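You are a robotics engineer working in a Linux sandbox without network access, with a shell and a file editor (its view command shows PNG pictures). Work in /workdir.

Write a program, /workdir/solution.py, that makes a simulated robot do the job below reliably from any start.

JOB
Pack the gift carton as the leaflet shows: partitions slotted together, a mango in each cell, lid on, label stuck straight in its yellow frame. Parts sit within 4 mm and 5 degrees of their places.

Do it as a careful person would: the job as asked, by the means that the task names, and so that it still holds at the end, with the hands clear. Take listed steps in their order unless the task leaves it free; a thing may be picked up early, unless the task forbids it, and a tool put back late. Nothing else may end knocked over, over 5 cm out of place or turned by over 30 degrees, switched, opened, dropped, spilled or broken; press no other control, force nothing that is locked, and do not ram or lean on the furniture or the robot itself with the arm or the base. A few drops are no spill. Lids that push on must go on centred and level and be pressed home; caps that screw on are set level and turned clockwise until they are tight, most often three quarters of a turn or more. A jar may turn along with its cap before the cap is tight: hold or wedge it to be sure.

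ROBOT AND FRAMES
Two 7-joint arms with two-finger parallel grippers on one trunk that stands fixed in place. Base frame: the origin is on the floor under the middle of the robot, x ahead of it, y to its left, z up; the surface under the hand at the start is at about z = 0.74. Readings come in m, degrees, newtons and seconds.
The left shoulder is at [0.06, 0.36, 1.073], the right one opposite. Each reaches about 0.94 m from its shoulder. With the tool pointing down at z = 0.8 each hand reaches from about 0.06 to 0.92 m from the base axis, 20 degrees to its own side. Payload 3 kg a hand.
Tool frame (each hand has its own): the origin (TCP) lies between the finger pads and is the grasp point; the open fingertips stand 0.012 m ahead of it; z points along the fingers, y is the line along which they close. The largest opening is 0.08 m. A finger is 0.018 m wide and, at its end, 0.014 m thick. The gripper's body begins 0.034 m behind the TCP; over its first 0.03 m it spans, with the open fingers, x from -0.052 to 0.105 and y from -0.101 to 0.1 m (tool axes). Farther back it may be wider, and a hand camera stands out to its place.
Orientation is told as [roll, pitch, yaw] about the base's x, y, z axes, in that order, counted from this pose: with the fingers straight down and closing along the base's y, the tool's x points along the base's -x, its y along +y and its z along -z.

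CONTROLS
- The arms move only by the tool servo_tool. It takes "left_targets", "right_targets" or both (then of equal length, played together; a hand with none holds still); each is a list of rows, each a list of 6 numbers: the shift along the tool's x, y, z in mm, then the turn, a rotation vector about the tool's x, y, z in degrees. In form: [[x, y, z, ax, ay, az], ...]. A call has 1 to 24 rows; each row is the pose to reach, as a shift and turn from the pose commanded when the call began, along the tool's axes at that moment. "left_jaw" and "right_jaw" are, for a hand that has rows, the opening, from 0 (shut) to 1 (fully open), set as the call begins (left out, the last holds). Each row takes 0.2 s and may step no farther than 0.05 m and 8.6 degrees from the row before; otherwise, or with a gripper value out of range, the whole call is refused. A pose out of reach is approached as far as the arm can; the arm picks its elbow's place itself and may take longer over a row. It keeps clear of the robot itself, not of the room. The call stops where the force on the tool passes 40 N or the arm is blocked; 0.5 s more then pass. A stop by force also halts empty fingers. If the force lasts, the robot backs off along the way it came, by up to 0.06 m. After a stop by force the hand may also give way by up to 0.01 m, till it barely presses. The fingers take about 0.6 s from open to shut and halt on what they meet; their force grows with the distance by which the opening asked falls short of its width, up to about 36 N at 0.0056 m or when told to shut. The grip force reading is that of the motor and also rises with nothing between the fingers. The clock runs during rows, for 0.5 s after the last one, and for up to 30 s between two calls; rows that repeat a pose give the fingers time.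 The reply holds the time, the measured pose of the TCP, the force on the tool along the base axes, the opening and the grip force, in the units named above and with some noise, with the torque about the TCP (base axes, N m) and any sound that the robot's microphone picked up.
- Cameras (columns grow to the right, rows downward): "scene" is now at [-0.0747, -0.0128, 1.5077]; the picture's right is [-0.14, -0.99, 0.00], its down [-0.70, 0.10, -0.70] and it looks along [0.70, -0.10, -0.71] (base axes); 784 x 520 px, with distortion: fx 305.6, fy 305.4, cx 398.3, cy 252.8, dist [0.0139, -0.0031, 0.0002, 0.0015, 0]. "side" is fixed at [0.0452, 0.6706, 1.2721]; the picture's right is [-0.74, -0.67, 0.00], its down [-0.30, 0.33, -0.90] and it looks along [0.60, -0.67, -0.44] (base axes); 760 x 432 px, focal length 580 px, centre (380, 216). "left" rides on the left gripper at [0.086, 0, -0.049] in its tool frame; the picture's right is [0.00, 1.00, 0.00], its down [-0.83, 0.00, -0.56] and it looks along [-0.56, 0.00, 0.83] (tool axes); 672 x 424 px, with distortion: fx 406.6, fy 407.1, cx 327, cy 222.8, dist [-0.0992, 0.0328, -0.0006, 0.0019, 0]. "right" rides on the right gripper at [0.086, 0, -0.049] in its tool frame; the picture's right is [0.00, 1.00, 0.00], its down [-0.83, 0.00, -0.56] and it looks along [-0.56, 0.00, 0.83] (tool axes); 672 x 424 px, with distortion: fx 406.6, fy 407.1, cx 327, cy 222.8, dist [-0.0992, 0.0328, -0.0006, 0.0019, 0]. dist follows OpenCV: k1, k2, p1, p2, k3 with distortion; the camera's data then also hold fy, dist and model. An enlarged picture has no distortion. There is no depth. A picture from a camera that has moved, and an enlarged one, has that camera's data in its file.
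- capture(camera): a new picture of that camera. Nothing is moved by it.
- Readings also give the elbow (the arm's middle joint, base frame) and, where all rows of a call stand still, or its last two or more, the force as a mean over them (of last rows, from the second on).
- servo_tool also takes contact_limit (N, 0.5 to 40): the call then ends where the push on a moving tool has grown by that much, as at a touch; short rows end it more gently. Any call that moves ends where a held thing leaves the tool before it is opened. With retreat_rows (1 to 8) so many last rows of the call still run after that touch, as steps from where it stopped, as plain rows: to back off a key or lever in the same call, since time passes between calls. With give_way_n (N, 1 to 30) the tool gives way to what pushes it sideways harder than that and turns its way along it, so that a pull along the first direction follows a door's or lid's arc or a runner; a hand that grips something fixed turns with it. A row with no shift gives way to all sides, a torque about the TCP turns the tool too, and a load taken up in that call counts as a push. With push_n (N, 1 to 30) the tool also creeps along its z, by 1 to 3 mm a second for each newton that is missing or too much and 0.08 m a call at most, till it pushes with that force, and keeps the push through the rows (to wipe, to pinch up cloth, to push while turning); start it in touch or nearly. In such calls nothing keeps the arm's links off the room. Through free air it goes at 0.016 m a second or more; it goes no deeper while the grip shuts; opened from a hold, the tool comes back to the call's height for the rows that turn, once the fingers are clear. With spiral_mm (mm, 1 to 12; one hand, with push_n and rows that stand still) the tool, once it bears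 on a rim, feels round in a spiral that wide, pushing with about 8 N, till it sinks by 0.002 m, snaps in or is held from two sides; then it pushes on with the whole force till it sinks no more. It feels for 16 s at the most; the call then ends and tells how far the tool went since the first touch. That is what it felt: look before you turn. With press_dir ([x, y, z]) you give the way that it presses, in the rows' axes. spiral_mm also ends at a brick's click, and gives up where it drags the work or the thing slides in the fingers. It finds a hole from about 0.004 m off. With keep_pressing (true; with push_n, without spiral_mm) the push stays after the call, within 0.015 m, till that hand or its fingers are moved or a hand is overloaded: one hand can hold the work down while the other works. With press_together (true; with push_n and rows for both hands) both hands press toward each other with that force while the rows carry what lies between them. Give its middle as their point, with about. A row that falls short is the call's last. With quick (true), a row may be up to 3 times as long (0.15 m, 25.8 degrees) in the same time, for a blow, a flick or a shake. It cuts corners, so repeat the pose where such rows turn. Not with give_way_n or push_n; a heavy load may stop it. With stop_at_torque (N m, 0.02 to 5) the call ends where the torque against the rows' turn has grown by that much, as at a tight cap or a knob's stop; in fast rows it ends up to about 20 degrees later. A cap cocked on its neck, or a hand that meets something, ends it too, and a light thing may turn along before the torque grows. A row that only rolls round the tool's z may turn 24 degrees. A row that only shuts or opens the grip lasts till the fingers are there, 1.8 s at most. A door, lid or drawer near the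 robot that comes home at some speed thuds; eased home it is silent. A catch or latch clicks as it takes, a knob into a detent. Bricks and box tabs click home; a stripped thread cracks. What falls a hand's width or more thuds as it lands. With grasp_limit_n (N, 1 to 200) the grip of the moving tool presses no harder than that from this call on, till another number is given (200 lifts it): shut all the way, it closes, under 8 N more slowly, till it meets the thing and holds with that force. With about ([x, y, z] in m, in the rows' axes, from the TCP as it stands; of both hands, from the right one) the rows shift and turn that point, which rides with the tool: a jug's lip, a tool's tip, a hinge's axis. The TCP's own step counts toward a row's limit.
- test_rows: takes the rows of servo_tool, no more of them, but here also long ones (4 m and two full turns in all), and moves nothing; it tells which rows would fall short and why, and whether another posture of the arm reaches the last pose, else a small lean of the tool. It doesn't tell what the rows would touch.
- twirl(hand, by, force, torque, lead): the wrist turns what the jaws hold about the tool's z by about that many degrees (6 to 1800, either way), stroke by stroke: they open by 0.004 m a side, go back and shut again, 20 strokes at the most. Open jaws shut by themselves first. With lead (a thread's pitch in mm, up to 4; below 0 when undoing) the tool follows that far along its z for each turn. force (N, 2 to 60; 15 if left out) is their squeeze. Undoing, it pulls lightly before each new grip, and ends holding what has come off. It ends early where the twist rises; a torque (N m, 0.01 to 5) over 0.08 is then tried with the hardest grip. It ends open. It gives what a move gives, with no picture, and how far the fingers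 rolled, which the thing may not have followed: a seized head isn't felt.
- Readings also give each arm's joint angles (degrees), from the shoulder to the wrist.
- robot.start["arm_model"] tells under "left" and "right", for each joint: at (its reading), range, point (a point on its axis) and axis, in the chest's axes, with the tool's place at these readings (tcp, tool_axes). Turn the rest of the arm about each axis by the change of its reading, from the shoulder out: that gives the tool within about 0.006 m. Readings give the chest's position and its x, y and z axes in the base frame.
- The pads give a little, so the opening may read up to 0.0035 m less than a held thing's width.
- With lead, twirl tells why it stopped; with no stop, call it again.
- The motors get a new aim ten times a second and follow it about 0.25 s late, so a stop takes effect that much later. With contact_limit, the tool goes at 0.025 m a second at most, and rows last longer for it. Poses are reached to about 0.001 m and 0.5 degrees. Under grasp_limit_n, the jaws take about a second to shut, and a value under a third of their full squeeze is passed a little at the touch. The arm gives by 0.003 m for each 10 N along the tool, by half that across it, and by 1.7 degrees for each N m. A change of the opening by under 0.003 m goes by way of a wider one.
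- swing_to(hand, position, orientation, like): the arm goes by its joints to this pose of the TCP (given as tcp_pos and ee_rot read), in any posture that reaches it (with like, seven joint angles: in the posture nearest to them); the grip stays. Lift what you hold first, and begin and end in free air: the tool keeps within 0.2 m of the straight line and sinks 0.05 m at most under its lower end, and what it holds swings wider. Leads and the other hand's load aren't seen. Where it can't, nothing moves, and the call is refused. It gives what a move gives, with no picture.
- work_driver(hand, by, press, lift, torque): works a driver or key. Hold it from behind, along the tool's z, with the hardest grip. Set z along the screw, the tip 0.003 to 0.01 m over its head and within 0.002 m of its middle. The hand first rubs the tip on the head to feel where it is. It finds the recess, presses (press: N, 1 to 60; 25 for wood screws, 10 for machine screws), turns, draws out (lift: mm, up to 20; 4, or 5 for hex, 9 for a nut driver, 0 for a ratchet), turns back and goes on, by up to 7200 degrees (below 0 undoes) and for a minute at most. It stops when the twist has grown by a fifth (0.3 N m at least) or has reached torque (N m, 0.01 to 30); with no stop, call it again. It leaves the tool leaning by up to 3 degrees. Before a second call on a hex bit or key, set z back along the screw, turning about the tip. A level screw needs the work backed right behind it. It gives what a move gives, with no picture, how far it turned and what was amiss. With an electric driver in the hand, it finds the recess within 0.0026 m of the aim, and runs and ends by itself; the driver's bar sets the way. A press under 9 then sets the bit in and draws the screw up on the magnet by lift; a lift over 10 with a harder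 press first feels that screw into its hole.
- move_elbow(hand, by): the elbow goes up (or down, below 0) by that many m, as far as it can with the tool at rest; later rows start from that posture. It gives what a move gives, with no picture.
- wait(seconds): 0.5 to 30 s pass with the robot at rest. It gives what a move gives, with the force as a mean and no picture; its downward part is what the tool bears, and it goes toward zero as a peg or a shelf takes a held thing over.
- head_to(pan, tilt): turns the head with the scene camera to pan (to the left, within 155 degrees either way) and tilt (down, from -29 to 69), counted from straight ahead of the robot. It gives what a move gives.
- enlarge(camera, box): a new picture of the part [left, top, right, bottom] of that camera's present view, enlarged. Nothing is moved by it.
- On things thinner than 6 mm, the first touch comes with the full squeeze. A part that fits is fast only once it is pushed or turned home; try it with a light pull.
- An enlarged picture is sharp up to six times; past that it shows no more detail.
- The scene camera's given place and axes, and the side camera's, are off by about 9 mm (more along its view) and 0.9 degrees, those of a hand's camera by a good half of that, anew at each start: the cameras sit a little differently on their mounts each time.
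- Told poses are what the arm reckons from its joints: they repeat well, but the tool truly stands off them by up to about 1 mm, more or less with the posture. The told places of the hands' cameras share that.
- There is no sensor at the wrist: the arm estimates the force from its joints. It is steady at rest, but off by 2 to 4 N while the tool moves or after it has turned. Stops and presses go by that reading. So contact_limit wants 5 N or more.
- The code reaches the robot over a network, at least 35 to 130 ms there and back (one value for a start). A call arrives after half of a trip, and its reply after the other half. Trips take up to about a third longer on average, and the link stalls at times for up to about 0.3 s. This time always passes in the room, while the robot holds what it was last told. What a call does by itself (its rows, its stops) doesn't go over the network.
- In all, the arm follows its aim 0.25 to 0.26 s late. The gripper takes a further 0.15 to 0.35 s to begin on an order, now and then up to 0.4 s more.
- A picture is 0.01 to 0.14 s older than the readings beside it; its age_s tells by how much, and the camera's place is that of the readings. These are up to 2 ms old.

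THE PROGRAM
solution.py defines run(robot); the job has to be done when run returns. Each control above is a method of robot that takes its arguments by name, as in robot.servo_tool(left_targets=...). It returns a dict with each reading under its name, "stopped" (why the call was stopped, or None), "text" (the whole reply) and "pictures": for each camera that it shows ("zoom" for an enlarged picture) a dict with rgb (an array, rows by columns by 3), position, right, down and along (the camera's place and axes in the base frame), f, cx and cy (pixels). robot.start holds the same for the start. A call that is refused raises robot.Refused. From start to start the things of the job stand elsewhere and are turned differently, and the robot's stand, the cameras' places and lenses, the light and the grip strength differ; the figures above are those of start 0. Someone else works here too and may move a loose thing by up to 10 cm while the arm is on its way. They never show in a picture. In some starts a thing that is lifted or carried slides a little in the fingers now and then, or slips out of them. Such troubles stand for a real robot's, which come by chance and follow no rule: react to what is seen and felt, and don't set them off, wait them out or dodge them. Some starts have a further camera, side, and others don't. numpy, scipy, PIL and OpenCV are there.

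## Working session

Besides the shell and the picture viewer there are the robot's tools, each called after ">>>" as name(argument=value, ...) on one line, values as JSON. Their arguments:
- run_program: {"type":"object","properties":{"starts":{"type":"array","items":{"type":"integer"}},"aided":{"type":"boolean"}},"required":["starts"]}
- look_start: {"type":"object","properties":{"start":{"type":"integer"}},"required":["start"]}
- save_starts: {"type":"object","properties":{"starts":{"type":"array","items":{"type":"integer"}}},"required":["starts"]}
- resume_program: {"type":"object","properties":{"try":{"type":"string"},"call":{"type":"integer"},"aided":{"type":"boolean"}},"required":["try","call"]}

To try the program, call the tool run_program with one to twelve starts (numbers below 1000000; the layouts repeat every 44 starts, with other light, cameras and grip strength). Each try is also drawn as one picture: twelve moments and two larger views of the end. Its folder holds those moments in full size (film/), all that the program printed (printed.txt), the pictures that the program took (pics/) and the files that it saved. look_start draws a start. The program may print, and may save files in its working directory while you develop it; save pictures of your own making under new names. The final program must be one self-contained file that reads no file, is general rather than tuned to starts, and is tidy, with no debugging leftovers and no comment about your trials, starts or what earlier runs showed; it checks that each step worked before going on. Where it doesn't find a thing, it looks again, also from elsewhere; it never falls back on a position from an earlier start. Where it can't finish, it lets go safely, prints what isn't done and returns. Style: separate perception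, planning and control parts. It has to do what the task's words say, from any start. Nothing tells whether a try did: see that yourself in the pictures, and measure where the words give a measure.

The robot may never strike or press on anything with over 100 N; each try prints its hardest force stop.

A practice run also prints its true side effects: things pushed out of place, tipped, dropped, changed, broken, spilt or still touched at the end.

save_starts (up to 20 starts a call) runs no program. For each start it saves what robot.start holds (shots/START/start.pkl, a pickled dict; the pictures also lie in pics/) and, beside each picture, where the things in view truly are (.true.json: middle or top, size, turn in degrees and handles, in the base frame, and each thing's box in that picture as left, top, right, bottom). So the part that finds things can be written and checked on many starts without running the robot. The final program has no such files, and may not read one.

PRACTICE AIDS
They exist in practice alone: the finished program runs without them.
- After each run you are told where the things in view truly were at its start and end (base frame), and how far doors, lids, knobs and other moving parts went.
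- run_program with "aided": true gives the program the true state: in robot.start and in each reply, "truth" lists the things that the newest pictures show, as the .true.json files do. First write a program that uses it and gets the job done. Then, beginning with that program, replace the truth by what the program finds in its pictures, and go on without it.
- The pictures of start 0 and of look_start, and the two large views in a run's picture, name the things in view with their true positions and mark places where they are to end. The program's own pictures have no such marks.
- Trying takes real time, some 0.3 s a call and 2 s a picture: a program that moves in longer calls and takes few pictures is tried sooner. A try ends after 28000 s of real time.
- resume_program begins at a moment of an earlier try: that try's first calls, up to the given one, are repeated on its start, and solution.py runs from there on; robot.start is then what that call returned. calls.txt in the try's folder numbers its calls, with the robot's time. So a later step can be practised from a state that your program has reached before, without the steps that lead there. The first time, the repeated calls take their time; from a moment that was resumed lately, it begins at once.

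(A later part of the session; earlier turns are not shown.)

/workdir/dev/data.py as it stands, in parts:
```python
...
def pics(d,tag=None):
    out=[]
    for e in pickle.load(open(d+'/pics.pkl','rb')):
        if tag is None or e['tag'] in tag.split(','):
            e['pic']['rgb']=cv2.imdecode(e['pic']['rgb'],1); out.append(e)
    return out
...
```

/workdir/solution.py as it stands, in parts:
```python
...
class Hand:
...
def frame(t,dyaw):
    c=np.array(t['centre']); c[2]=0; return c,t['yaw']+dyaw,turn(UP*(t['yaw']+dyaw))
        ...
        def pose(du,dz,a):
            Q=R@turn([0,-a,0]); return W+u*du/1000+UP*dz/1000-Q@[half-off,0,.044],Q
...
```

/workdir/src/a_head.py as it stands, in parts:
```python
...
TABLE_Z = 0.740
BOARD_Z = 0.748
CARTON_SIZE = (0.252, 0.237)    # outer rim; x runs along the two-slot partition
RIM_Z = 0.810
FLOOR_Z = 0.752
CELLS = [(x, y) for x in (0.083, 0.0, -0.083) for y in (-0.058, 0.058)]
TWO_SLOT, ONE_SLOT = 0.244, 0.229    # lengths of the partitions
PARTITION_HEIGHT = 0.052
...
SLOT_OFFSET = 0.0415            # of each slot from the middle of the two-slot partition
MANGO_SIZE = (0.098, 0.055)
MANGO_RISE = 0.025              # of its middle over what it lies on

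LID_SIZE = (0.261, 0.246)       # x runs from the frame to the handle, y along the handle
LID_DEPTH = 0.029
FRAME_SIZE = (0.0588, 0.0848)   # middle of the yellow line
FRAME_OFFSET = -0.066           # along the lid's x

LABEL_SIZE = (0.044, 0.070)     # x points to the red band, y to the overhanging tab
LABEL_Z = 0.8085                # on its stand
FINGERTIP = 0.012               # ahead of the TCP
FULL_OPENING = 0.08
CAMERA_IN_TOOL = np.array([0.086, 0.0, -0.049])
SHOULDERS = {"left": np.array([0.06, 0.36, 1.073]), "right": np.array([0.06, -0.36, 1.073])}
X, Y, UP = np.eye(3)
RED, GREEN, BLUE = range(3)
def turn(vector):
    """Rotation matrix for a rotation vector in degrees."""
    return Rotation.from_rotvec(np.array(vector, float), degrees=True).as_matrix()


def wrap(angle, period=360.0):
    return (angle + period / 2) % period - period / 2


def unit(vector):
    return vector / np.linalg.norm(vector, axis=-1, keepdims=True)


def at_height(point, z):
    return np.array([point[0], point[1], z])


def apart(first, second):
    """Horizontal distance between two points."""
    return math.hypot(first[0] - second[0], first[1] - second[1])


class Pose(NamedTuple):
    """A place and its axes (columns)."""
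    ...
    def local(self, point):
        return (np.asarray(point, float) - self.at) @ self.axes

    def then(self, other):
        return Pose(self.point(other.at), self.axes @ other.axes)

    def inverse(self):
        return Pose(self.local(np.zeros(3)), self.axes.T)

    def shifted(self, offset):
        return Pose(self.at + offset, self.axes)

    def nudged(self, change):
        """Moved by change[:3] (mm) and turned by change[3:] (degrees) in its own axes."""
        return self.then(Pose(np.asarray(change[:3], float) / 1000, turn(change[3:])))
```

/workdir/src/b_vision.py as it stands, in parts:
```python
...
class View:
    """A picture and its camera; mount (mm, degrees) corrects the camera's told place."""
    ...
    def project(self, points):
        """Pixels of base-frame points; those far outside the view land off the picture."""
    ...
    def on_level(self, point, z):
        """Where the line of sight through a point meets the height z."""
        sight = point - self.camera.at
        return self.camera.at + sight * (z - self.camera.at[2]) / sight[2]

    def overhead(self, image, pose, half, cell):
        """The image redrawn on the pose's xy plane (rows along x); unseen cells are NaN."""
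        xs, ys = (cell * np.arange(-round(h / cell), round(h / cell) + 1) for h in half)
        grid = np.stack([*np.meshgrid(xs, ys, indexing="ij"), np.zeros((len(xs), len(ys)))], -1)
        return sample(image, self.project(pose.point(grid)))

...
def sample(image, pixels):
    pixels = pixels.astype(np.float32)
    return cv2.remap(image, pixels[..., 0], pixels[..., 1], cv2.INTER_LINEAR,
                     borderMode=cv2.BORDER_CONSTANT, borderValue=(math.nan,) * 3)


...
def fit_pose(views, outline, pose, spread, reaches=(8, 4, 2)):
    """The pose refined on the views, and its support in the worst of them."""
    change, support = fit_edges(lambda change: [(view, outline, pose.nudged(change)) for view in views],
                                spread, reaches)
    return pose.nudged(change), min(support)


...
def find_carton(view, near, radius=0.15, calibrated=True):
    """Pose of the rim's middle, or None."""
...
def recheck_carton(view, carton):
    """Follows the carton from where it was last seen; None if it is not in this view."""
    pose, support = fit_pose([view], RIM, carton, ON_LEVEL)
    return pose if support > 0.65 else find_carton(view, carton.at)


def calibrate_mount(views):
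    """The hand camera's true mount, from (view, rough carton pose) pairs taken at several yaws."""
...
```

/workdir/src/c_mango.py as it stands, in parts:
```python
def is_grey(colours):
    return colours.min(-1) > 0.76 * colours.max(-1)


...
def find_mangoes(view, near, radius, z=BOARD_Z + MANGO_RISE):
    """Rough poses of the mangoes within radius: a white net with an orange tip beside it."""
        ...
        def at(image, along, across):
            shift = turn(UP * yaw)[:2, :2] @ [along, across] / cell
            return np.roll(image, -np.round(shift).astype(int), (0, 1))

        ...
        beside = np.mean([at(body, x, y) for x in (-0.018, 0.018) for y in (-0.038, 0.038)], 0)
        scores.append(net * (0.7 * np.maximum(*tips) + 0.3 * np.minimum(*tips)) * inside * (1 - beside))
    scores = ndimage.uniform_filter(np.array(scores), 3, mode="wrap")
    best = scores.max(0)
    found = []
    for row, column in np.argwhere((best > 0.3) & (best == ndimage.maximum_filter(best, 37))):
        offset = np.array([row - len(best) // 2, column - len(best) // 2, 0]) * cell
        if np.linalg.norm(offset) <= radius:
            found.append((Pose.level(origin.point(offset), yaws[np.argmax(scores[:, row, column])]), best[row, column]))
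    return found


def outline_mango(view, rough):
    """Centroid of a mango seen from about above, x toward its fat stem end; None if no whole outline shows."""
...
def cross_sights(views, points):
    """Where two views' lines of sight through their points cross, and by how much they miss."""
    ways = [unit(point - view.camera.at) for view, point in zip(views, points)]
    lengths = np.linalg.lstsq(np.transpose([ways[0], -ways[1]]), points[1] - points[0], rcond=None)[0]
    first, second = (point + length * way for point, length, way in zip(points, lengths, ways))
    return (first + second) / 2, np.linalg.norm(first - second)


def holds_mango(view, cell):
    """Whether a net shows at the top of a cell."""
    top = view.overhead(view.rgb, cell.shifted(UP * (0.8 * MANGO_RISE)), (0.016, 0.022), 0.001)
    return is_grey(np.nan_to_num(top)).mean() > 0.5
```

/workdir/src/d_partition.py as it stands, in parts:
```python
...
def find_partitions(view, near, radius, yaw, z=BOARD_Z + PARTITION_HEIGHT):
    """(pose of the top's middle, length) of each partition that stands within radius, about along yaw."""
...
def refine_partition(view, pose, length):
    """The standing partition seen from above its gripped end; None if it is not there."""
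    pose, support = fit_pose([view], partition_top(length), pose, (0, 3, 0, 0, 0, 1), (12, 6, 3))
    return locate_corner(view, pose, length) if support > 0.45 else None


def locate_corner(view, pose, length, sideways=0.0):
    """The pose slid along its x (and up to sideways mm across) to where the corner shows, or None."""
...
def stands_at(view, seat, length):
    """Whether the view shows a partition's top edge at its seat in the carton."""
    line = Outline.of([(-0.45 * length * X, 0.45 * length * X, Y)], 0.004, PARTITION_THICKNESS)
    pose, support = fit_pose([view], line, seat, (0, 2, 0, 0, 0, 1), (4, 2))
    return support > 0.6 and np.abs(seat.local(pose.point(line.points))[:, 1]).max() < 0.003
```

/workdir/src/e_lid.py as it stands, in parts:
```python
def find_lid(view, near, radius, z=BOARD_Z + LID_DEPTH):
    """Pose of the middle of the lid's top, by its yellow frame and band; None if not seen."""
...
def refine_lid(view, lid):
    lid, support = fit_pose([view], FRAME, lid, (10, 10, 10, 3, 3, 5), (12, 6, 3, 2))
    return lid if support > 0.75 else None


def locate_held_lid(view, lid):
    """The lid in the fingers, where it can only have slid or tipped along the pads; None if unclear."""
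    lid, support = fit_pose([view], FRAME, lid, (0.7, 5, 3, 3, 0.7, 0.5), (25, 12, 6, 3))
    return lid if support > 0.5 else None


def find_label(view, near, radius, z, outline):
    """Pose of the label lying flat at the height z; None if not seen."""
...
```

```bash
cd /workdir; python - <<'EOF'
s=open('src/c_mango.py').read()
s=s.replace("found.append((Pose.level(origin.point(offset), yaws[np.argmax(scores[:, row, column])]), best[row, column]))","found.append(Pose.level(origin.point(offset), yaws[np.argmax(scores[:, row, column])]))")
s+='''

def covers_walls(view, walls):
    """The middle of whatever net or fruit lies across the given top edges, or None."""
    colours = np.nan_to_num(sample(view.rgb, view.project(walls[None])))[0]
    covered = is_grey(colours) & (colours[:, BLUE] > 1.15 * np.median(colours[:, BLUE]))
    return walls[covered].mean(0) if covered.sum() >= 8 else None


def is_bare(view, spot, half):
    """Whether nothing lies on the patch of table round spot."""
    top = view.overhead(cv2.blur(np.log(view.rgb + 20), (3, 3)), spot, half, 0.002)
    steps = [np.abs(np.diff(top, axis=axis)).max(-1) for axis in (0, 1)]
    return all(np.mean(step < 0.1) > 0.99 for step in steps)
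'''
open('src/c_mango.py','w').write(s)
s=open('src/a_head.py').read()
s=s.replace('''    def nudged(self, change):
        """Moved by change[:3] (mm) and turned by change[3:] (degrees) in its own axes."""
        return self.then(Pose(np.asarray(change[:3], float) / 1000, turn(change[3:])))
''','''    def nudged(self, change, pivot=np.zeros(3)):
        """Moved by change[:3] (mm) and turned by change[3:] (degrees) about pivot, all in its own frame."""
        axes = turn(change[3:])
        return self.then(Pose(np.asarray(change[:3], float) / 1000 + pivot - axes @ pivot, axes))
''')
s=s.replace('''MANGO_RISE = 0.025              # of its middle over what it lies on
''','''MANGO_RISE = 0.025              # of its middle over what it lies on
MANGO_CENTROID = 0.003          # from its middle toward the stem
''').replace('''LID_DEPTH = 0.029
''','''LID_DEPTH = 0.029
CLOSED_Z = 0.813                # the lid's top when it is home
HANDLE_RISE = 0.016             # of the grip on the handle over the lid's top
''')
open('src/a_head.py','w').write(s)
EOF
cat > src/g_plan.py <<'EOF'


# ======================================================================================
# Planning
# ======================================================================================

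POINTING_DOWN = np.diag([-1.0, 1.0, -1.0])
OUTWARD = {"left": 1, "right": -1}
REACH = 0.70            # the most that stretch() may be
WRIST_RANGE = 150       # either way from easy_yaw()
TRAVEL_Z = 0.91         # at this height a hand and its load pass over the work

PARTITION_GRIP = (0.066, 0.008)     # from the gripped end and under the top edge
MANGO_GRIP_RISE = 0.008
LABEL_LEAN = -35        # of the fingers that pick the label; they then slope down toward the stand
LABEL_FREE = 0.053      # length of label that stands out of the fingers


def tool_at(point, yaw=0.0, lean=(0, 0, 0)):
    return Pose(np.array(point, float), turn(lean) @ turn(UP * yaw) @ POINTING_DOWN)


def bearing(side, point):
    x, y, _ = point - SHOULDERS[side]
    return math.degrees(math.atan2(y, x))


def easy_yaw(side, point):
    """The tool's yaw in the middle of the wrist's range."""
    return bearing(side, point) - 45 * OUTWARD[side]


def yaw_and_lean(side, tool):
    """Undoes tool_at; the yaw is counted the way the wrist has to turn."""
    hinge = np.cross(tool.axes[:, 2], UP)
    lean = hinge / max(np.linalg.norm(hinge), 1e-9) * math.degrees(math.acos(np.clip(-tool.axes[2, 2], -1, 1)))
    yaw = Pose(tool.at, turn(-lean) @ tool.axes @ POINTING_DOWN).yaw
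    middle = easy_yaw(side, tool.at)
    return middle + wrap(yaw - middle), lean


def stretch(side, tool):
    """Distance from the shoulder to the wrist."""
    along = tool.axes[:, 2]
    flange = tool.at - 0.207 * along - SHOULDERS[side]
    return np.linalg.norm(flange - 0.088 * unit(flange - (flange @ along) * along))


def leaned(side, tool, pivot=None):
    """The tool leaning about pivot (else its TCP) just enough to be in reach."""
    pivot = np.zeros(3) if pivot is None else tool.local(pivot)
    hinge = unit(np.cross(tool.at - SHOULDERS[side], UP)) @ tool.axes
    options = [tool.nudged([0, 0, 0, *(hinge * angle)], pivot) for angle in range(31)]
    return next((option for option in options if stretch(side, option) <= REACH), options[-1])


def viewpoint(side, target, yaw, distance):
    """Tool pose from which the hand's camera sees the target, clear of the fingers."""
    tool = tool_at(target, yaw)
    return leaned(side, tool.shifted(-tool.axes @ (distance * np.array([-0.5, 0, 0.866]) + CAMERA_IN_TOOL)), target)


def parking(side):
    return tool_at([0.45, 0.5 * OUTWARD[side], 1.05])


def nearer_side(point):
    return min(SHOULDERS, key=lambda side: apart(point, SHOULDERS[side]))


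def straight_path(side, start, goal, step):
    (yaw, lean), (last_yaw, last_lean) = yaw_and_lean(side, start), yaw_and_lean(side, goal)
    count = max(1, math.ceil(np.linalg.norm(goal.at - start.at) / step),
                math.ceil((abs(last_yaw - yaw) + np.linalg.norm(last_lean - lean)) / 7.8))
    return [tool_at(start.at + (goal.at - start.at) * share, yaw + (last_yaw - yaw) * share,
                    lean + (last_lean - lean) * share) for share in np.arange(1, count + 1) / count]


def search_spots(near):
    """Points to look at: near, then the rest of the table from there outward."""
    grid = [np.array([x, y, near[2]]) for x in (0.44, 0.63, 0.82) for y in np.linspace(-0.6, 0.6, 7)]
    return [near] + sorted(grid, key=lambda spot: apart(spot, near))


def partition_seat(carton, offset, side):
    """Top of the two-slot partition (offset None) or of a cross one, x toward the hand's camera."""
    height = FLOOR_Z + PARTITION_HEIGHT - RIM_Z
    if offset is None:
        return carton.then(Pose.level([0, 0, height], 180))
    return carton.then(Pose.level([offset, 0, height], 90 * OUTWARD[side]))


def partition_grip(partition, length):
    return partition.then(tool_at([length / 2 - PARTITION_GRIP[0], 0, -PARTITION_GRIP[1]], 180))


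def partition_entry(seat, length):
    """Poses of the partition: the near end dips in first and finds its wall, then the far end follows."""
    corner = np.array([length / 2, 0, -PARTITION_HEIGHT])
    steps = [(-4, 66, 2.5), (-4, 58, 2.5), (-4, 53, 2.5), (-1, 53, 2.5), (1.5, 53, 2.5), (1.3, 53, 1.2), (1, 53, 0),
             (0.5, 49, 0)]
    return [seat.nudged([along, 0, up, 0, tilt, 0], corner) for along, up, tilt in steps]


def cell_pose(carton, cell):
    """Where a mango's centroid belongs, x toward its stem."""
    return carton.then(Pose.level([cell[0], cell[1] - MANGO_CENTROID, FLOOR_Z + MANGO_RISE - RIM_Z], -90))


def wall_tops(carton):
    """Points along the top edges of the seated partitions."""
    return np.vstack([partition_seat(carton, offset, "left").point(np.linspace(-0.11 * X, 0.11 * X, 110))
                      for offset in (None, SLOT_OFFSET, -SLOT_OFFSET)])


def beside_carton(carton, point, margin):
    return bool(np.all(np.abs(carton.local(point)[:2]) < np.divide(CARTON_SIZE, 2) + margin))


def mango_grip(side, mango, carton):
    """Where there is room, the hand faces so that the stem will point the leaflet's way."""
    point = mango.at + UP * MANGO_GRIP_RISE
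    if beside_carton(carton, point, 0.105):
        point[2] = max(point[2], RIM_Z - 0.032)     # the gripper's body stays over the rim
    wanted = mango.yaw + (0 if side == "left" else 180)

    def has_room(yaw):
        camera = tool_at(point, yaw).point(CAMERA_IN_TOOL)
        return (abs(wrap(yaw - easy_yaw(side, point))) < WRIST_RANGE and carton.local(camera)[0] < 0.22
                and (point[2] > RIM_Z or not beside_carton(carton, camera, 0.03)))

    yaw = next(filter(has_room, (wanted, wanted + 180)), facing_yaw(side, mango))
    return leaned(side, tool_at(point, yaw))


def facing_yaw(side, thing):
    """The tool's yaw along the thing's x, either way round, that has the camera on the robot's side."""
    middle = bearing(side, thing.at) - 30 * OUTWARD[side]
    return middle + wrap(thing.yaw - middle, 180)


def mango_release(side, carton, cell, stem_ahead=True):
    """The fingers do not fit into a cell beside a mango, so they open just over its walls."""
    walls = RIM_Z if cell[0] else FLOOR_Z + PARTITION_HEIGHT
    place = cell_pose(carton, cell).at if stem_ahead else carton.point([cell[0], cell[1] + MANGO_CENTROID, 0])
    return tool_at(at_height(place, walls + FINGERTIP + 0.0015), carton.yaw - 90 * OUTWARD[side])


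def handover_spots(carton):
    """Patches of table in front of the board that both hands reach."""
    return [Pose.level(at_height(carton.point([-0.24, y, 0]), TABLE_Z), carton.yaw) for y in (0, 0.08, -0.08, 0.16)]


def lid_seat(carton):
    return carton.shifted(UP * (CLOSED_Z - RIM_Z))


def lid_grip(side, lid, carton):
    """Across the handle, facing so that the wrist has the range to turn the lid straight."""
    def strain(grip):
        return max(abs(wrap(yaw_and_lean(side, tool)[0] - easy_yaw(side, tool.at)))
                   for tool in (grip, lid_seat(carton).then(lid.inverse().then(grip))))

    return min((lid.then(tool_at(UP * HANDLE_RISE, yaw)) for yaw in (90, -90)), key=strain)


def lid_entry(seat):
    """Poses of the lid: one corner dips first and hooks over the carton's, then the lid is laid level."""
    corner = np.array([LID_SIZE[0] / 2, -LID_SIZE[1] / 2, -LID_DEPTH])
    steps = [(4, 34, 4), (4, 26, 4), (4, 19, 4), (1, 19, 4), (-1.2, 19, 4), (-1.2, 19, 2), (-1.2, 19, 0), (-0.6, 15, 0)]
    return [seat.nudged([out, -out, up, tilt * 0.7, tilt * 0.7, 0], corner) for out, up, tilt in steps]


def label_skew(side, label):
    """How far the tool has to turn about its closing line to reach the label."""
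    return next((skew for skew in range(20)
                 if stretch(side, finger_at(label, 42, 50, LABEL_LEAN, skew, 0.05)) < REACH), 20)


def finger_at(label, y, z, lean, skew, offset):
    """Tool pose that has a fingertip at (y, z) mm in the label's frame.

    That fingertip's inner edge lies offset / 2 from the TCP along the tool's y.
    """
    tool = label.then(tool_at(np.array([0, y, z]) / 1000, 0, X * lean)).nudged([0, 0, 0, 0, -skew, 0])
    return tool.then(Pose.level([0, -offset / 2, -FINGERTIP]))


def label_scoop(label, skew, opening):
    """Tool poses: the lower finger passes under the tab and lifts it along the arc in which it bends."""
    steps = [(42, -22), (32, -22), (22.5, -22), (22.4, -18), (22.2, -14.5), (21.5, -11), (20.4, -7.7), (18.8, -4.5),
             (16.8, -1.5), (14.8, 1.5), (14.2, 5), (14, 8)]
    return [finger_at(label, y, z, LABEL_LEAN, skew, opening) for y, z in steps]


def label_pinch(label, skew, opening):
    return finger_at(label, 14, 8, LABEL_LEAN, skew, opening)


def label_roll_on(place, skew):
    """Tool poses: the free edge is set down on its line, and the label is rolled on from there."""
    edge = place.then(Pose.level(-Y * LABEL_SIZE[1] / 2))
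    steps = [(20.7, 48.8, -25), (30.2, 43.1, -25), (39.7, 33.3, -25), (43.1, 26.9, -22), (45.1, 21.0, -18),
             (46.3, 15, -12), (45.3, 12, -6), (44.3, 11, 0)]
    return [finger_at(edge, y, z, lean, skew, 0) for y, z, lean in steps]


def label_release(place, skew, opening):
    """One finger draws away from under the tab while the other comes down on the label."""
    height = max(1.5, 11 - opening * 1000) + 0.16 * skew
    return finger_at(place, 44.3 - LABEL_SIZE[1] * 500, height, 0, skew, -opening)


def label_presses(label):
    return [label.then(tool_at([x, y, FINGERTIP])) for y, xs in ((0, (-1, 1)), (-0.021, (1, -1)), (0.021, (-1, 1)))
            for x in np.multiply(xs, 0.011)]
EOF
cat > src/h_control.py <<'EOF'


# ======================================================================================
# Control
# ======================================================================================

class Trouble(Exception):
    """Something did not go as planned; the step may be tried again."""


def require(condition, trouble):
    if not condition:
        raise Trouble(trouble)
    return condition


class Hand:
    """One arm with its gripper and camera."""

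    def __init__(self, robot, side):
        self.robot, self.side = robot, side
        self.mount = np.zeros(6)
        self.taken_at = None        # tool pose at which the thing in the fingers was gripped
        self.least_width = 0.0
        self.read(robot.start)

    def read(self, reply):
        angles = Rotation.from_euler("xyz", reply[self.side + "_ee_rot"], degrees=True)
        self.tool = Pose(np.array(reply[self.side + "_tcp_pos"], float), angles.as_matrix() @ POINTING_DOWN)
        self.width = reply[self.side + "_gripper_width"]

    def servo(self, poses, opening=None, **limits):
        """One call of the servo; returns why it was stopped, if it was."""
        changes = [self.tool.inverse().then(pose) for pose in poses]
        limits[self.side + "_targets"] = [
            [*(change.at * 1000).tolist(), *Rotation.from_matrix(change.axes).as_rotvec(degrees=True).tolist()]
            for change in changes]
        if opening is not None:
            limits[self.side + "_jaw"] = min(1.0, opening / FULL_OPENING)
        reply = self.robot.servo_tool(**limits)
        self.read(reply)
        if self.taken_at is not None and self.width < self.least_width:
            self.taken_at = None
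            raise Trouble("it slipped out of the fingers")
        return reply["stopped"]

    def follow(self, poses, opening=None, **limits):
        """Runs through the poses; returns why it was stopped, if it was."""
        poses = [*poses, poses[-1]]
        while poses:
            count = len(poses) if len(poses) <= 22 else 20
            stopped = self.servo(poses[:count], opening, **limits)
            if stopped:
                return stopped
            poses = poses[count:]
        return None

    def trace(self, poses, opening=None):
        stopped = self.follow(poses, opening)
        require(not stopped, f"the {self.side} arm was stopped: {stopped}")

    def go(self, goal, step=0.04, opening=None):
        self.trace(straight_path(self.side, self.tool, goal, step), opening)

    def settle(self, goal):
        """Goes to the goal and takes out what is left of the error."""
        self.go(goal, 0.02)
        self.go(goal)
        require(np.linalg.norm(self.tool.at - goal.at) < 0.003, f"the {self.side} arm fell short")

    def rise(self, z=TRAVEL_Z, step=0.04):
        if self.tool.at[2] < z - 0.005:
            self.go(self.tool.shifted(UP * (z - self.tool.at[2])), step)

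    def travel(self, goal, opening=None):
        """Goes to the goal, over the top of the work."""
        if apart(self.tool.at, goal.at) > 0.02:
            self.rise()
        if goal.at[2] < TRAVEL_Z:
            self.go(goal.shifted(UP * (TRAVEL_Z - goal.at[2])), opening=opening)
        self.go(goal, opening=opening)

    def feel(self, goal, force):
        """Goes slowly toward the goal until it touches something; returns the distance left."""
        self.follow(straight_path(self.side, self.tool, goal, 0.005), contact_limit=force)
        return np.linalg.norm(self.tool.at - goal.at)

    def take(self, grip, force, widths):
        """Comes down on the grip from just above and shuts the fingers on a thing of such a width."""
        self.go(grip.shifted(UP * 0.045))
        require(self.feel(grip, 8) < 0.003, "the fingers met something on their way down")
        self.go(grip)
        self.shut(force, widths)

    def shut(self, force, widths):
        self.servo([self.tool], 0.0, grasp_limit_n=force)
        require(widths[0] < self.width < widths[1], "the fingers did not close on it")
        self.taken_at, self.least_width = self.tool, widths[0]

    def release(self, by):
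        self.taken_at = None
        self.servo([self.tool], self.width + by)

    def set_down(self, place):
        """Lowers what it holds until it rests, about at this tool pose, and lets go."""
        self.travel(place.shifted(UP * 0.05))
        self.settle(place.shifted(UP * 0.03))
        self.feel(place.shifted(-UP * 0.002), 6)
        self.release(0.016)
        self.rise()

    def view(self):
        return View(self.robot.capture(camera=self.side)["pictures"][self.side], self.mount)

    def look(self, target, yaw=0.0, distance=0.33):
        self.travel(viewpoint(self.side, target, yaw, distance))
        return self.view()

    def park(self):
        if np.linalg.norm(self.tool.at - parking(self.side).at) > 0.02:
            self.travel(parking(self.side))


class Packer:
    """The job, step by step. A step that is tried again first looks how far it got."""

    def __init__(self, robot):
        self.robot = robot
        self.hands = {side: Hand(robot, side) for side in SHOULDERS}
        self.carton = None
        self.mangoes = []

    def run(self):
        steps = [
            ("finding the carton", self.get_bearings, 3),
            ("the two-slot partition", lambda: self.fit_partition(None), 6),
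            ("the far cross partition", lambda: self.fit_partition(SLOT_OFFSET), 6),
            ("the near cross partition", lambda: self.fit_partition(-SLOT_OFFSET), 6),
            ("a mango in each cell", self.pack_mangoes, 12),
            ("the lid", self.close_lid, 6),
            ("the label", self.stick_label, 4),
        ]
        while steps and self.persist(*steps[0]):
            steps.pop(0)
        for hand in self.hands.values():
            self.attempt("clearing the hands", hand.park)
        print("Not done: " + ", ".join(name for name, _, _ in steps) if steps else "The carton is packed.")

    def attempt(self, name, action):
        try:
            action()
            return True
        except (Trouble, self.robot.Refused) as trouble:
            print(f"{name}: {trouble}")
            return False

    def persist(self, name, step, tries):
        for self.setbacks in range(tries):
            if self.attempt(name, step):
                return True
            self.mangoes = []
            for hand in self.hands.values():
                self.let_go(hand)
        return False

    def let_go(self, hand):
        """Puts what the hand holds back where it came from and lifts the hand clear."""
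        if hand.taken_at is not None:
            self.attempt("putting it back", lambda: hand.set_down(hand.taken_at))
        if hand.tool.at[2] < TRAVEL_Z - 0.02 or hand.taken_at is not None:
            self.attempt("letting go", lambda: hand.release(0.012))
            self.attempt("lifting the hand", hand.rise)

    def use(self, side):
        """The hand of that side, once the other is out of its way."""
        for hand in self.hands.values():
            if hand.side != side:
                hand.park()
        return self.hands[side]

    def search(self, name, find, near, distance=0.38):
        """What find(view, spot) first finds, looking at near and then all over the table."""
        for spot in search_spots(near):
            found = find(self.use(nearer_side(spot + Y * 0.05)).look(spot, 0, distance), spot)
            if found:
                return found
        raise Trouble(f"{name} is nowhere to be seen")

    # ---- the carton ----

    def get_bearings(self):
        """Finds the carton and, on its rim, how each camera sits on its hand."""
        self.carton = self.search("the carton", lambda view, spot: find_carton(view, spot, 0.2, calibrated=False),
                                  np.array([0.63, 0.0, RIM_Z]), 0.42)
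        for side in ("right", "left"):
            hand, views = self.use(side), []
            hand.mount = np.zeros(6)
            for yaw, aside, distance in ((50, 0, 0.35), (0, 0.1, 0.38), (0, -0.1, 0.38), (-45, 0, 0.36), (-90, 0, 0.33)):
                view = hand.look(self.carton.at + Y * aside, yaw * OUTWARD[side], distance)
                views.append((view, find_carton(view, self.carton.at, 0.05, calibrated=False)))
            views = [(view, carton) for view, carton in views if carton]
            require(len(views) >= 4, "the carton's rim does not show well")
            hand.mount, self.carton = require(calibrate_mount(views), "the views of the carton disagree")

    def look_at_carton(self, hand, yaw=None):
        """Brings the carton's pose up to date and returns the view that showed it."""
        yaw = -90 * OUTWARD[hand.side] if yaw is None else yaw
        for distance, aside in ((0.33, 0), (0.42, 0), (0.42, -40 * np.sign(yaw or 1))):
            view = hand.look(self.carton.at, self.carton.yaw + yaw + aside, distance)
            carton = recheck_carton(view, self.carton)
            if carton:
                moved, self.carton = apart(carton.at, self.carton.at), carton
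                if moved < 0.02:
                    return view
        raise Trouble("the carton does not show where it was")

    # ---- the partitions ----

    def fit_partition(self, offset):
        """Slots in the two-slot partition (offset None) or the cross one at that offset."""
        length = TWO_SLOT if offset is None else ONE_SLOT
        reaches = stretch("left", partition_grip(partition_seat(self.carton, offset, "left"), length)) < REACH - 0.01
        side = "left" if reaches else "right"
        if self.setbacks and self.partition_is_in(self.use(side), offset, length):
            return
        hand, held = self.take_partition(side, length)
        corner = locate_corner(hand.view(), hand.tool.then(held), length, sideways=3)
        corner = corner and hand.tool.inverse().then(corner)
        hand.rise(step=0.015)
        self.look_at_carton(hand, 0 if offset is None else None)
        seat = partition_seat(self.carton, offset, hand.side)
        entry = [pose.then(held.inverse()) for pose in partition_entry(seat, length)]
        hand.travel(entry[0].shifted(UP * 0.02))
        hand.settle(entry[0])
        if corner and self.setbacks < 2:
            now = locate_corner(hand.view(), hand.tool.then(corner), length)
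            require(not now or np.linalg.norm(now.at - hand.tool.point(corner.at)) < 0.0015, "it slid in the fingers")
        hand.trace(entry[1:])
        require(hand.feel(seat.nudged([0.5, 0, -4, 0, 0, 0]).then(held.inverse()), 6) < 0.011, "it did not go down")
        hand.release(0.012)
        require(self.partition_is_in(hand, offset, length), "it does not stand in its place")

    def take_partition(self, side, length):
        """Grips a partition of that length; returns the hand and the partition's pose in it."""
        rack = self.carton.point([0, 0.2, -0.02])
        hand = self.use(side)
        for spot in (rack, rack + Y * 0.06, rack - X * 0.06):
            found = [pose for pose, its_length in find_partitions(hand.look(spot), spot, 0.09, self.carton.yaw)
                     if its_length == length and not beside_carton(self.carton, pose.at, 0.01)]
            if found:
                break
        else:
            raise Trouble("no such partition stands in the rack")
        partition = min(found, key=lambda pose: apart(pose.at, self.carton.at))
        hand.travel(partition_grip(partition, length).shifted(UP * 0.06), opening=0.018)
        partition = require(refine_partition(hand.view(), partition, length), "the partition is not where it was")
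        hand.take(partition_grip(partition, length), 200, (0.001, 0.005))
        x, _, z = hand.tool.local(partition.at)
        return hand, Pose(np.array([x, 0, z]), np.diag([1.0, -1.0, -1.0]))

    def partition_is_in(self, hand, offset, length):
        view = self.look_at_carton(hand, -45 * OUTWARD[hand.side])
        return stands_at(view, partition_seat(self.carton, offset, hand.side), length)

    # ---- the mangoes ----

    def pack_mangoes(self):
        hand = self.use("left")
        for _ in range(3 * len(CELLS)):
            view = self.look_at_carton(hand)
            empty = [cell for cell in CELLS if not holds_mango(view, cell_pose(self.carton, cell))]
            astride = covers_walls(view, wall_tops(self.carton))
            if astride is not None:
                self.mangoes = find_mangoes(view, astride, 0.05, RIM_Z + 0.015) + self.mangoes
            if not empty:
                return
            hand = self.pack_mango(empty)
        raise Trouble("cells stay empty")

    def pack_mango(self, empty):
        """Brings one more mango into a cell; returns the hand that did it."""
        def sides_for(cell):
            return [side for side in SHOULDERS if stretch(side, mango_release(side, self.carton, cell)) <= REACH]

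        def loose_mangoes(view, spot):
            return [mango for mango in find_mangoes(view, spot, 0.22) if not beside_carton(self.carton, mango.at, 0.01)]

        self.mangoes = self.mangoes or self.search("a mango", loose_mangoes, self.carton.point([0, 0.33, -0.04]))
        cell = min(empty, key=lambda cell: "left" in sides_for(cell))
        side = require(sides_for(cell), "a cell is out of reach")[0]
        self.mangoes.sort(key=lambda mango: (mango.at[2] < RIM_Z, apart(mango.at, SHOULDERS[side])))
        mango = self.mangoes.pop(self.setbacks // 2 % len(self.mangoes))
        if stretch(side, tool_at(mango.at + UP * MANGO_GRIP_RISE)) > REACH + 0.005:
            mango = self.bring_nearer(mango)
        hand = self.use(side)
        mango = self.take_mango(hand, mango)
        stem = hand.taken_at.axes[:, 0] @ mango.axes[:, 0] * -OUTWARD[side]
        self.look_at_carton(hand)
        release = mango_release(side, self.carton, cell, stem > 0)
        hand.travel(release.shifted(UP * 0.04))
        require(hand.feel(release, 8) < 0.003, "the mango met something over its cell")
        hand.go(release)
        hand.release(0.008)
        return hand

    def bring_nearer(self, mango):
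        """Lays a mango where either hand can take it upright; returns its new pose."""
        hand = self.use(nearer_side(mango.at))
        spots = handover_spots(self.carton)
        view = hand.look(spots[0].at + Y * 0.04, -90 * OUTWARD[hand.side])
        spot = require(next((spot for spot in spots if is_bare(view, spot, (0.045, 0.06))), None), "no room for it")
        self.take_mango(hand, mango)
        middle = spot.at + UP * MANGO_RISE
        hand.set_down(tool_at(middle + UP * MANGO_GRIP_RISE, spot.yaw - 90 * OUTWARD[hand.side]))
        return Pose.level(middle, spot.yaw - 90)

    def take_mango(self, hand, rough):
        """Measures the mango from two places, grips it gently and lifts it; returns the pose it had."""
        def outline_from(tool, rough, opening=None):
            hand.travel(leaned(hand.side, tool, rough.at), opening)
            view = hand.view()
            near = min(find_mangoes(view, rough.at, 0.05, rough.at[2]), default=None,
                       key=lambda mango: apart(mango.at, rough.at))
            return view, require(near and outline_mango(view, near), "the mango is not where it was")

        aside = tool_at(rough.at, facing_yaw(hand.side, rough)).nudged([20, 70, -190, 0, 0, 0])
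        first_view, first = outline_from(aside, rough, 0.068)
        above = tool_at(first.at, yaw_and_lean(hand.side, mango_grip(hand.side, first, self.carton))[0])
        view, mango = outline_from(above.nudged([8, 0, -170, 0, 0, 0]), first)
        crossing, miss = cross_sights([first_view, view], [first.at, mango.at])
        height = crossing[2] - 0.003        # an outline seen askew lies a little high
        require(miss < 0.005 and TABLE_Z + 0.01 < height < RIM_Z + 0.04, "the mango has moved")
        lying = min(TABLE_Z + MANGO_RISE, BOARD_Z + MANGO_RISE, key=lambda z: abs(z - height))
        mango = mango._replace(at=view.on_level(mango.at, lying if height < lying + 0.008 else height))
        hand.take(mango_grip(hand.side, mango, self.carton), 10, (0.04, 0.064))
        hand.rise(step=0.02)
        return mango

    # ---- the lid ----

    def close_lid(self):
        def lid_at_any_height(view, spot):
            lids = (find_lid(view, spot, 0.22, z) for z in (BOARD_Z + LID_DEPTH, CLOSED_Z, RIM_Z + LID_DEPTH))
            return next(filter(None, lids), None)

        lid = self.search("the lid", lid_at_any_height, self.carton.point([-0.05, -0.33, -0.03]))
        hand = self.use("right" if lid.at[1] < self.carton.at[1] + 0.2 else "left")
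        if beside_carton(self.carton, lid.at, 0.05):
            if not self.lid_is_home(hand):
                held = self.take_lid(hand, lid)
                hand.set_down(Pose.level(at_height(self.carton.point([-0.07, -0.3, 0]), BOARD_Z + LID_DEPTH),
                                         self.carton.yaw).then(held.inverse()))
                raise Trouble("it lay askew on the carton")
            return
        self.look_at_carton(hand)
        held = self.take_lid(hand, lid)
        before = locate_held_lid(hand.view(), hand.tool.then(held))
        before = before and hand.tool.inverse().then(before)
        hand.rise(step=0.02)
        seat = lid_seat(self.carton)
        hand.travel(lid_entry(seat)[0].then(held.inverse()).shifted(UP * 0.02))
        now = before and locate_held_lid(hand.view(), hand.tool.then(before))
        if now:
            slide = hand.tool.then(before).inverse().then(now)
            if np.linalg.norm(slide.at) > 0.004 or slide.tilt > 2:
                held = held.then(slide)
        entry = [pose.then(held.inverse()) for pose in lid_entry(seat)]
        hand.settle(entry[0])
        require(not hand.follow(entry[1:], contact_limit=15), "it caught on the rim")
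        require(hand.feel(seat.nudged([-0.6, 0.6, -6, 0, 0, 0]).then(held.inverse()), 10) < 0.011, "it did not go down")
        hand.release(0.025)
        require(self.lid_is_home(hand), "it is not home")

    def take_lid(self, hand, lid):
        """Grips the handle; returns the lid's pose in the hand."""
        for _ in range(3):
            above = lid_grip(hand.side, lid, self.carton).nudged([10, 0, -100, 0, 0, 0])
            hand.travel(above, opening=0.04)
            view, last = hand.view(), lid
            lid = require(refine_lid(view, last) or find_lid(view, last.at, 0.15, last.at[2]), "the lid is not where it was")
            if apart(lid.at, last.at) < 0.01:
                break
        grip = lid_grip(hand.side, lid, self.carton)
        hand.take(grip, 200, (0.008, 0.02))
        held = grip.inverse().then(lid)
        return held.shifted(grip.local(hand.tool.at) * [-1, 0, -1])

    def lid_is_home(self, hand):
        seat = lid_seat(self.carton)
        view = hand.look(seat.point(FRAME_OFFSET * X), seat.yaw, 0.2)
        lid = refine_lid(view, seat) or find_lid(view, seat.at, 0.15, CLOSED_Z)
        self.lid = require(lid, "the lid does not show on the carton")
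        return abs(lid.at[2] - CLOSED_Z) < 0.004 and lid.tilt < 1.5 and abs(wrap(lid.yaw - seat.yaw)) < 45

    # ---- the label ----

    def stick_label(self):
        hand = self.use("right")
        place, label = self.look_at_frame(hand)
        if not label:
            skew = self.take_label(hand)
            self.lay_label(hand, place, skew)
            place, label = self.look_at_frame(hand)
            require(label, "it does not lie on the lid")
        for press in label_presses(label):
            hand.travel(press.shifted(UP * 0.008), opening=0.0) if hand.width > 0.005 else hand.go(press.shifted(UP * 0.008))
            hand.feel(press.shifted(-UP * 0.004), 6)
            hand.go(press.shifted(UP * 0.008))
        place, label = self.look_at_frame(hand)
        off = place.inverse().then(require(label, "it does not lie on the lid"))
        print(f"The label is {1000 * apart(off.at, np.zeros(3)):.1f} mm and {abs(off.yaw):.1f} degrees off its place.")
        require(apart(off.at, np.zeros(3)) < 0.004 and abs(off.yaw) < 5, "it is not straight in its frame")

    def look_at_frame(self, hand):
        """The label's place on the lid, and the label if it lies there."""
        view = hand.look(self.lid.point(FRAME_OFFSET * X), self.lid.yaw, 0.2)
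        level = Pose.level(at_height(self.lid.at, CLOSED_Z), self.lid.yaw)
        lid, support = fit_pose([view], FRAME, level, ON_LEVEL, (12, 6, 3, 2))
        self.lid = lid if support > 0.5 else require(find_lid(view, level.at, 0.15, CLOSED_Z), "the frame does not show")
        place = Pose.level(at_height(self.lid.point(FRAME_OFFSET * X), CLOSED_Z), self.lid.yaw)
        return place, find_label(view, place.at, 0.04, CLOSED_Z + 0.0005, LABEL)

    def take_label(self, hand):
        """Lifts the label's tab, pinches it and peels the label off; returns the tool's skew."""
        def on_stand(view, spot, radius=0.15):
            return find_label(view, spot, radius, LABEL_Z, LABEL_CLEAR_OF_STAND)

        label = self.search("the label", on_stand, self.carton.point([0.12, -0.3, 0]), 0.3)
        self.use(hand.side)
        label = require(on_stand(hand.look(label.at, label.yaw, 0.2), label.at, 0.05), "the label is not where it was")
        skew = label_skew(hand.side, label)
        scoop = label_scoop(label, skew, 0.052)
        hand.travel(scoop[0].shifted(UP * 0.06), opening=0.052)
        hand.settle(scoop[0])
        hand.trace(scoop[1:])
        for opening in (0.04, 0.03, 0.02, 0.01, 0.0):
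            hand.follow([label_pinch(label, skew, opening)] * 2, opening, grasp_limit_n=15)
        hand.go(hand.tool.shifted(label.axes @ [0, -0.02, 0.05]), 0.005)
        hand.rise(TRAVEL_Z + 0.02)
        return skew

    def lay_label(self, hand, place, skew):
        path = label_roll_on(place, skew)
        hand.go(path[0].shifted(UP * 0.06))
        hand.settle(path[0].shifted(UP * 0.006))
        hand.trace(path)
        for opening in (0.004, 0.008, 0.016, 0.024, 0.034):
            hand.trace([label_release(place, skew, opening)] * 2, opening)
        hand.go(hand.tool.shifted(UP * 0.03), 0.005)


def run(robot):
    Packer(robot).run()
EOF
cat > dev/log.py <<'EOF'


# ---- dev logging ----
import pickle, sys as _sys
class _Spy:
    def __init__(s, robot):
        s.robot = robot; s.start = robot.start; s.Refused = robot.Refused; s.log = []; s.pics = []; s.last = robot.start; s.note('start', robot.start)
    def where(s):
        f = _sys._getframe(); out = []
        while f:
            if f.f_code.co_filename == _Spy.where.__code__.co_filename and f.f_code.co_name not in ('where', 'call', 'run', 'attempt', 'persist', '<lambda>', 'servo', 'follow', 'trace'): out.append(f.f_code.co_name)
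            f = f.f_back
        return '/'.join(out[::-1])
    def note(s, tag, r): s.log.append((tag, {k: v for k, v in r.items() if k not in ('pictures', 'arm_model')}))
    def __getattr__(s, name):
        def call(**kw):
            r = getattr(s.robot, name)(**kw); tag = s.where(); s.note(tag, r)
            if name == 'capture':
                cam = kw['camera']; p = dict(r['pictures'][cam]); p['rgb'] = cv2.imencode('.png', p['rgb'])[1]; h = s.packer.hands[cam]
                s.pics.append(dict(tag=tag, cam=cam, pic=p, p=h.tool.at, R=h.tool.axes, w=h.width, truth=r.get('truth', []), mount=h.mount, call=len(s.log) - 1, carton=s.packer.carton and tuple(s.packer.carton)))
            return r
        return call
def run(robot):
    spy = _Spy(robot); spy.packer = Packer(spy)
    try: _main(spy.packer)
    finally:
        pickle.dump(spy.log, open('log.pkl', 'wb')); pickle.dump(spy.pics, open('pics.pkl', 'wb'))
def _main(packer): packer.run()
EOF
cat > build.sh <<'EOF'
#!/bin/bash
# usage: build.sh            -> final;  build.sh dev [extra.py] -> with logging
cd /workdir; cat src/*.py > solution.py
if [ "$1" = dev ]; then cat dev/log.py $2 >> solution.py; fi
python -c "import ast;ast.parse(open('solution.py').read())" && wc -l solution.py
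EOF
chmod +x build.sh; ./build.sh dev; python -m pyflakes solution.py 2>&1 | head; python -c "
exec(open('solution.py').read())
c=Pose.level([.695,-.16,.81]); 
for s in SHOULDERS: print(s,[round(stretch(s,mango_release(s,c,q)),3) for q in CELLS])
print([ (p.point([.1305,-.123,-.029]).round(4), p.point([-.1305,.123,-.029]).round(4)) for p in lid_entry(lid_seat(c))[2:3]])
print(partition_grip(partition_seat(c,SLOT_OFFSET,'left'),ONE_SLOT))
print(yaw_and_lean('left',tool_at([.6,0,.9],-170,(10,5,0))))
print(label_pinch(Pose.level([0,0,0]),0,0).at)
"
```

```text
1267 solution.py
python3.13: No module named pyflakes
left [np.float64(0.837), np.float64(0.769), np.float64(0.774), np.float64(0.701), np.float64(0.715), np.float64(0.635)]
right [np.float64(0.645), np.float64(0.675), np.float64(0.564), np.float64(0.598), np.float64(0.483), np.float64(0.522)]
[(array([ 0.8295, -0.287 ,  0.803 ]), array([ 0.5691, -0.0416,  0.8278]))]
Pose(at=array([ 0.7365, -0.1115,  0.796 ]), axes=array([[ 3.44509285e-16,  1.00000000e+00,  0.00000000e+00],
       [ 1.00000000e+00, -3.44509285e-16,  0.00000000e+00],
       [ 0.00000000e+00,  0.00000000e+00, -1.00000000e+00]]))
(-170.0, array([10.,  5., -0.]))
[0.         0.02088292 0.01782982]
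```

>>> run_program(starts=[1], aided=true)

```text
start 1: the program ran to its end; ended at 470 s after 298 calls; force stops 0; side effects: none; picture: runs/022_start1/film.png
truly, at the start (base frame, m): two-slot partition middle [0.645, 0.105, 0.774], turned 0.0 degrees; one-slot partition middle [0.645, 0.14, 0.774], turned 0.0 degrees; one-slot partition middle [0.645, 0.175, 0.774], turned 0.0 degrees; gift mango middle [0.535, 0.245, 0.773], turned 2.0 degrees; gift mango middle [0.536, 0.344, 0.773], turned 175.0 degrees; gift mango middle [0.65, 0.252, 0.772], turned -4.0 degrees; gift mango middle [0.653, 0.335, 0.773], turned 1.0 degrees; gift mango middle [0.771, 0.255, 0.773], turned -178.0 degrees; gift mango middle [0.77, 0.336, 0.773], turned -4.0 degrees; carton lid middle [0.569, -0.405, 0.774], turned -30.0 degrees; class label middle [0.797, -0.36, 0.808], turned -90.0 degrees; gift carton middle [0.645, -0.06, 0.779], turned -90.0 degrees; gift carton board middle [0.645, -0.06, 0.774], turned -90.0 degrees
truly, at the end (base frame, m): two-slot partition middle [0.645, -0.057, 0.778], turned 0.0 degrees; one-slot partition middle [0.687, -0.057, 0.778], turned -90.0 degrees; one-slot partition middle [0.604, -0.058, 0.778], turned -90.0 degrees; gift mango middle [0.727, -0.12, 0.777], turned -89.0 degrees; gift mango middle [0.73, 0.001, 0.777], turned -95.0 degrees; gift mango middle [0.644, 0.004, 0.776], turned -90.0 degrees; gift mango middle [0.646, -0.113, 0.777], turned -92.0 degrees; gift mango middle [0.563, 0.001, 0.777], turned -93.0 degrees; gift mango middle [0.563, -0.114, 0.777], turned -93.0 degrees; carton lid middle [0.644, -0.056, 0.81], turned -90.0 degrees; class label middle [0.577, -0.057, 0.813],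 turned -90.0 degrees; folded orange t-shirt middle [0.643, 0.558, 0.769], turned -89.0 degrees; folded orange t-shirt middle [0.637, 0.563, 0.75], turned -91.0 degrees
The label is 1.2 mm and 0.2 degrees off its place.
The carton is packed.
```

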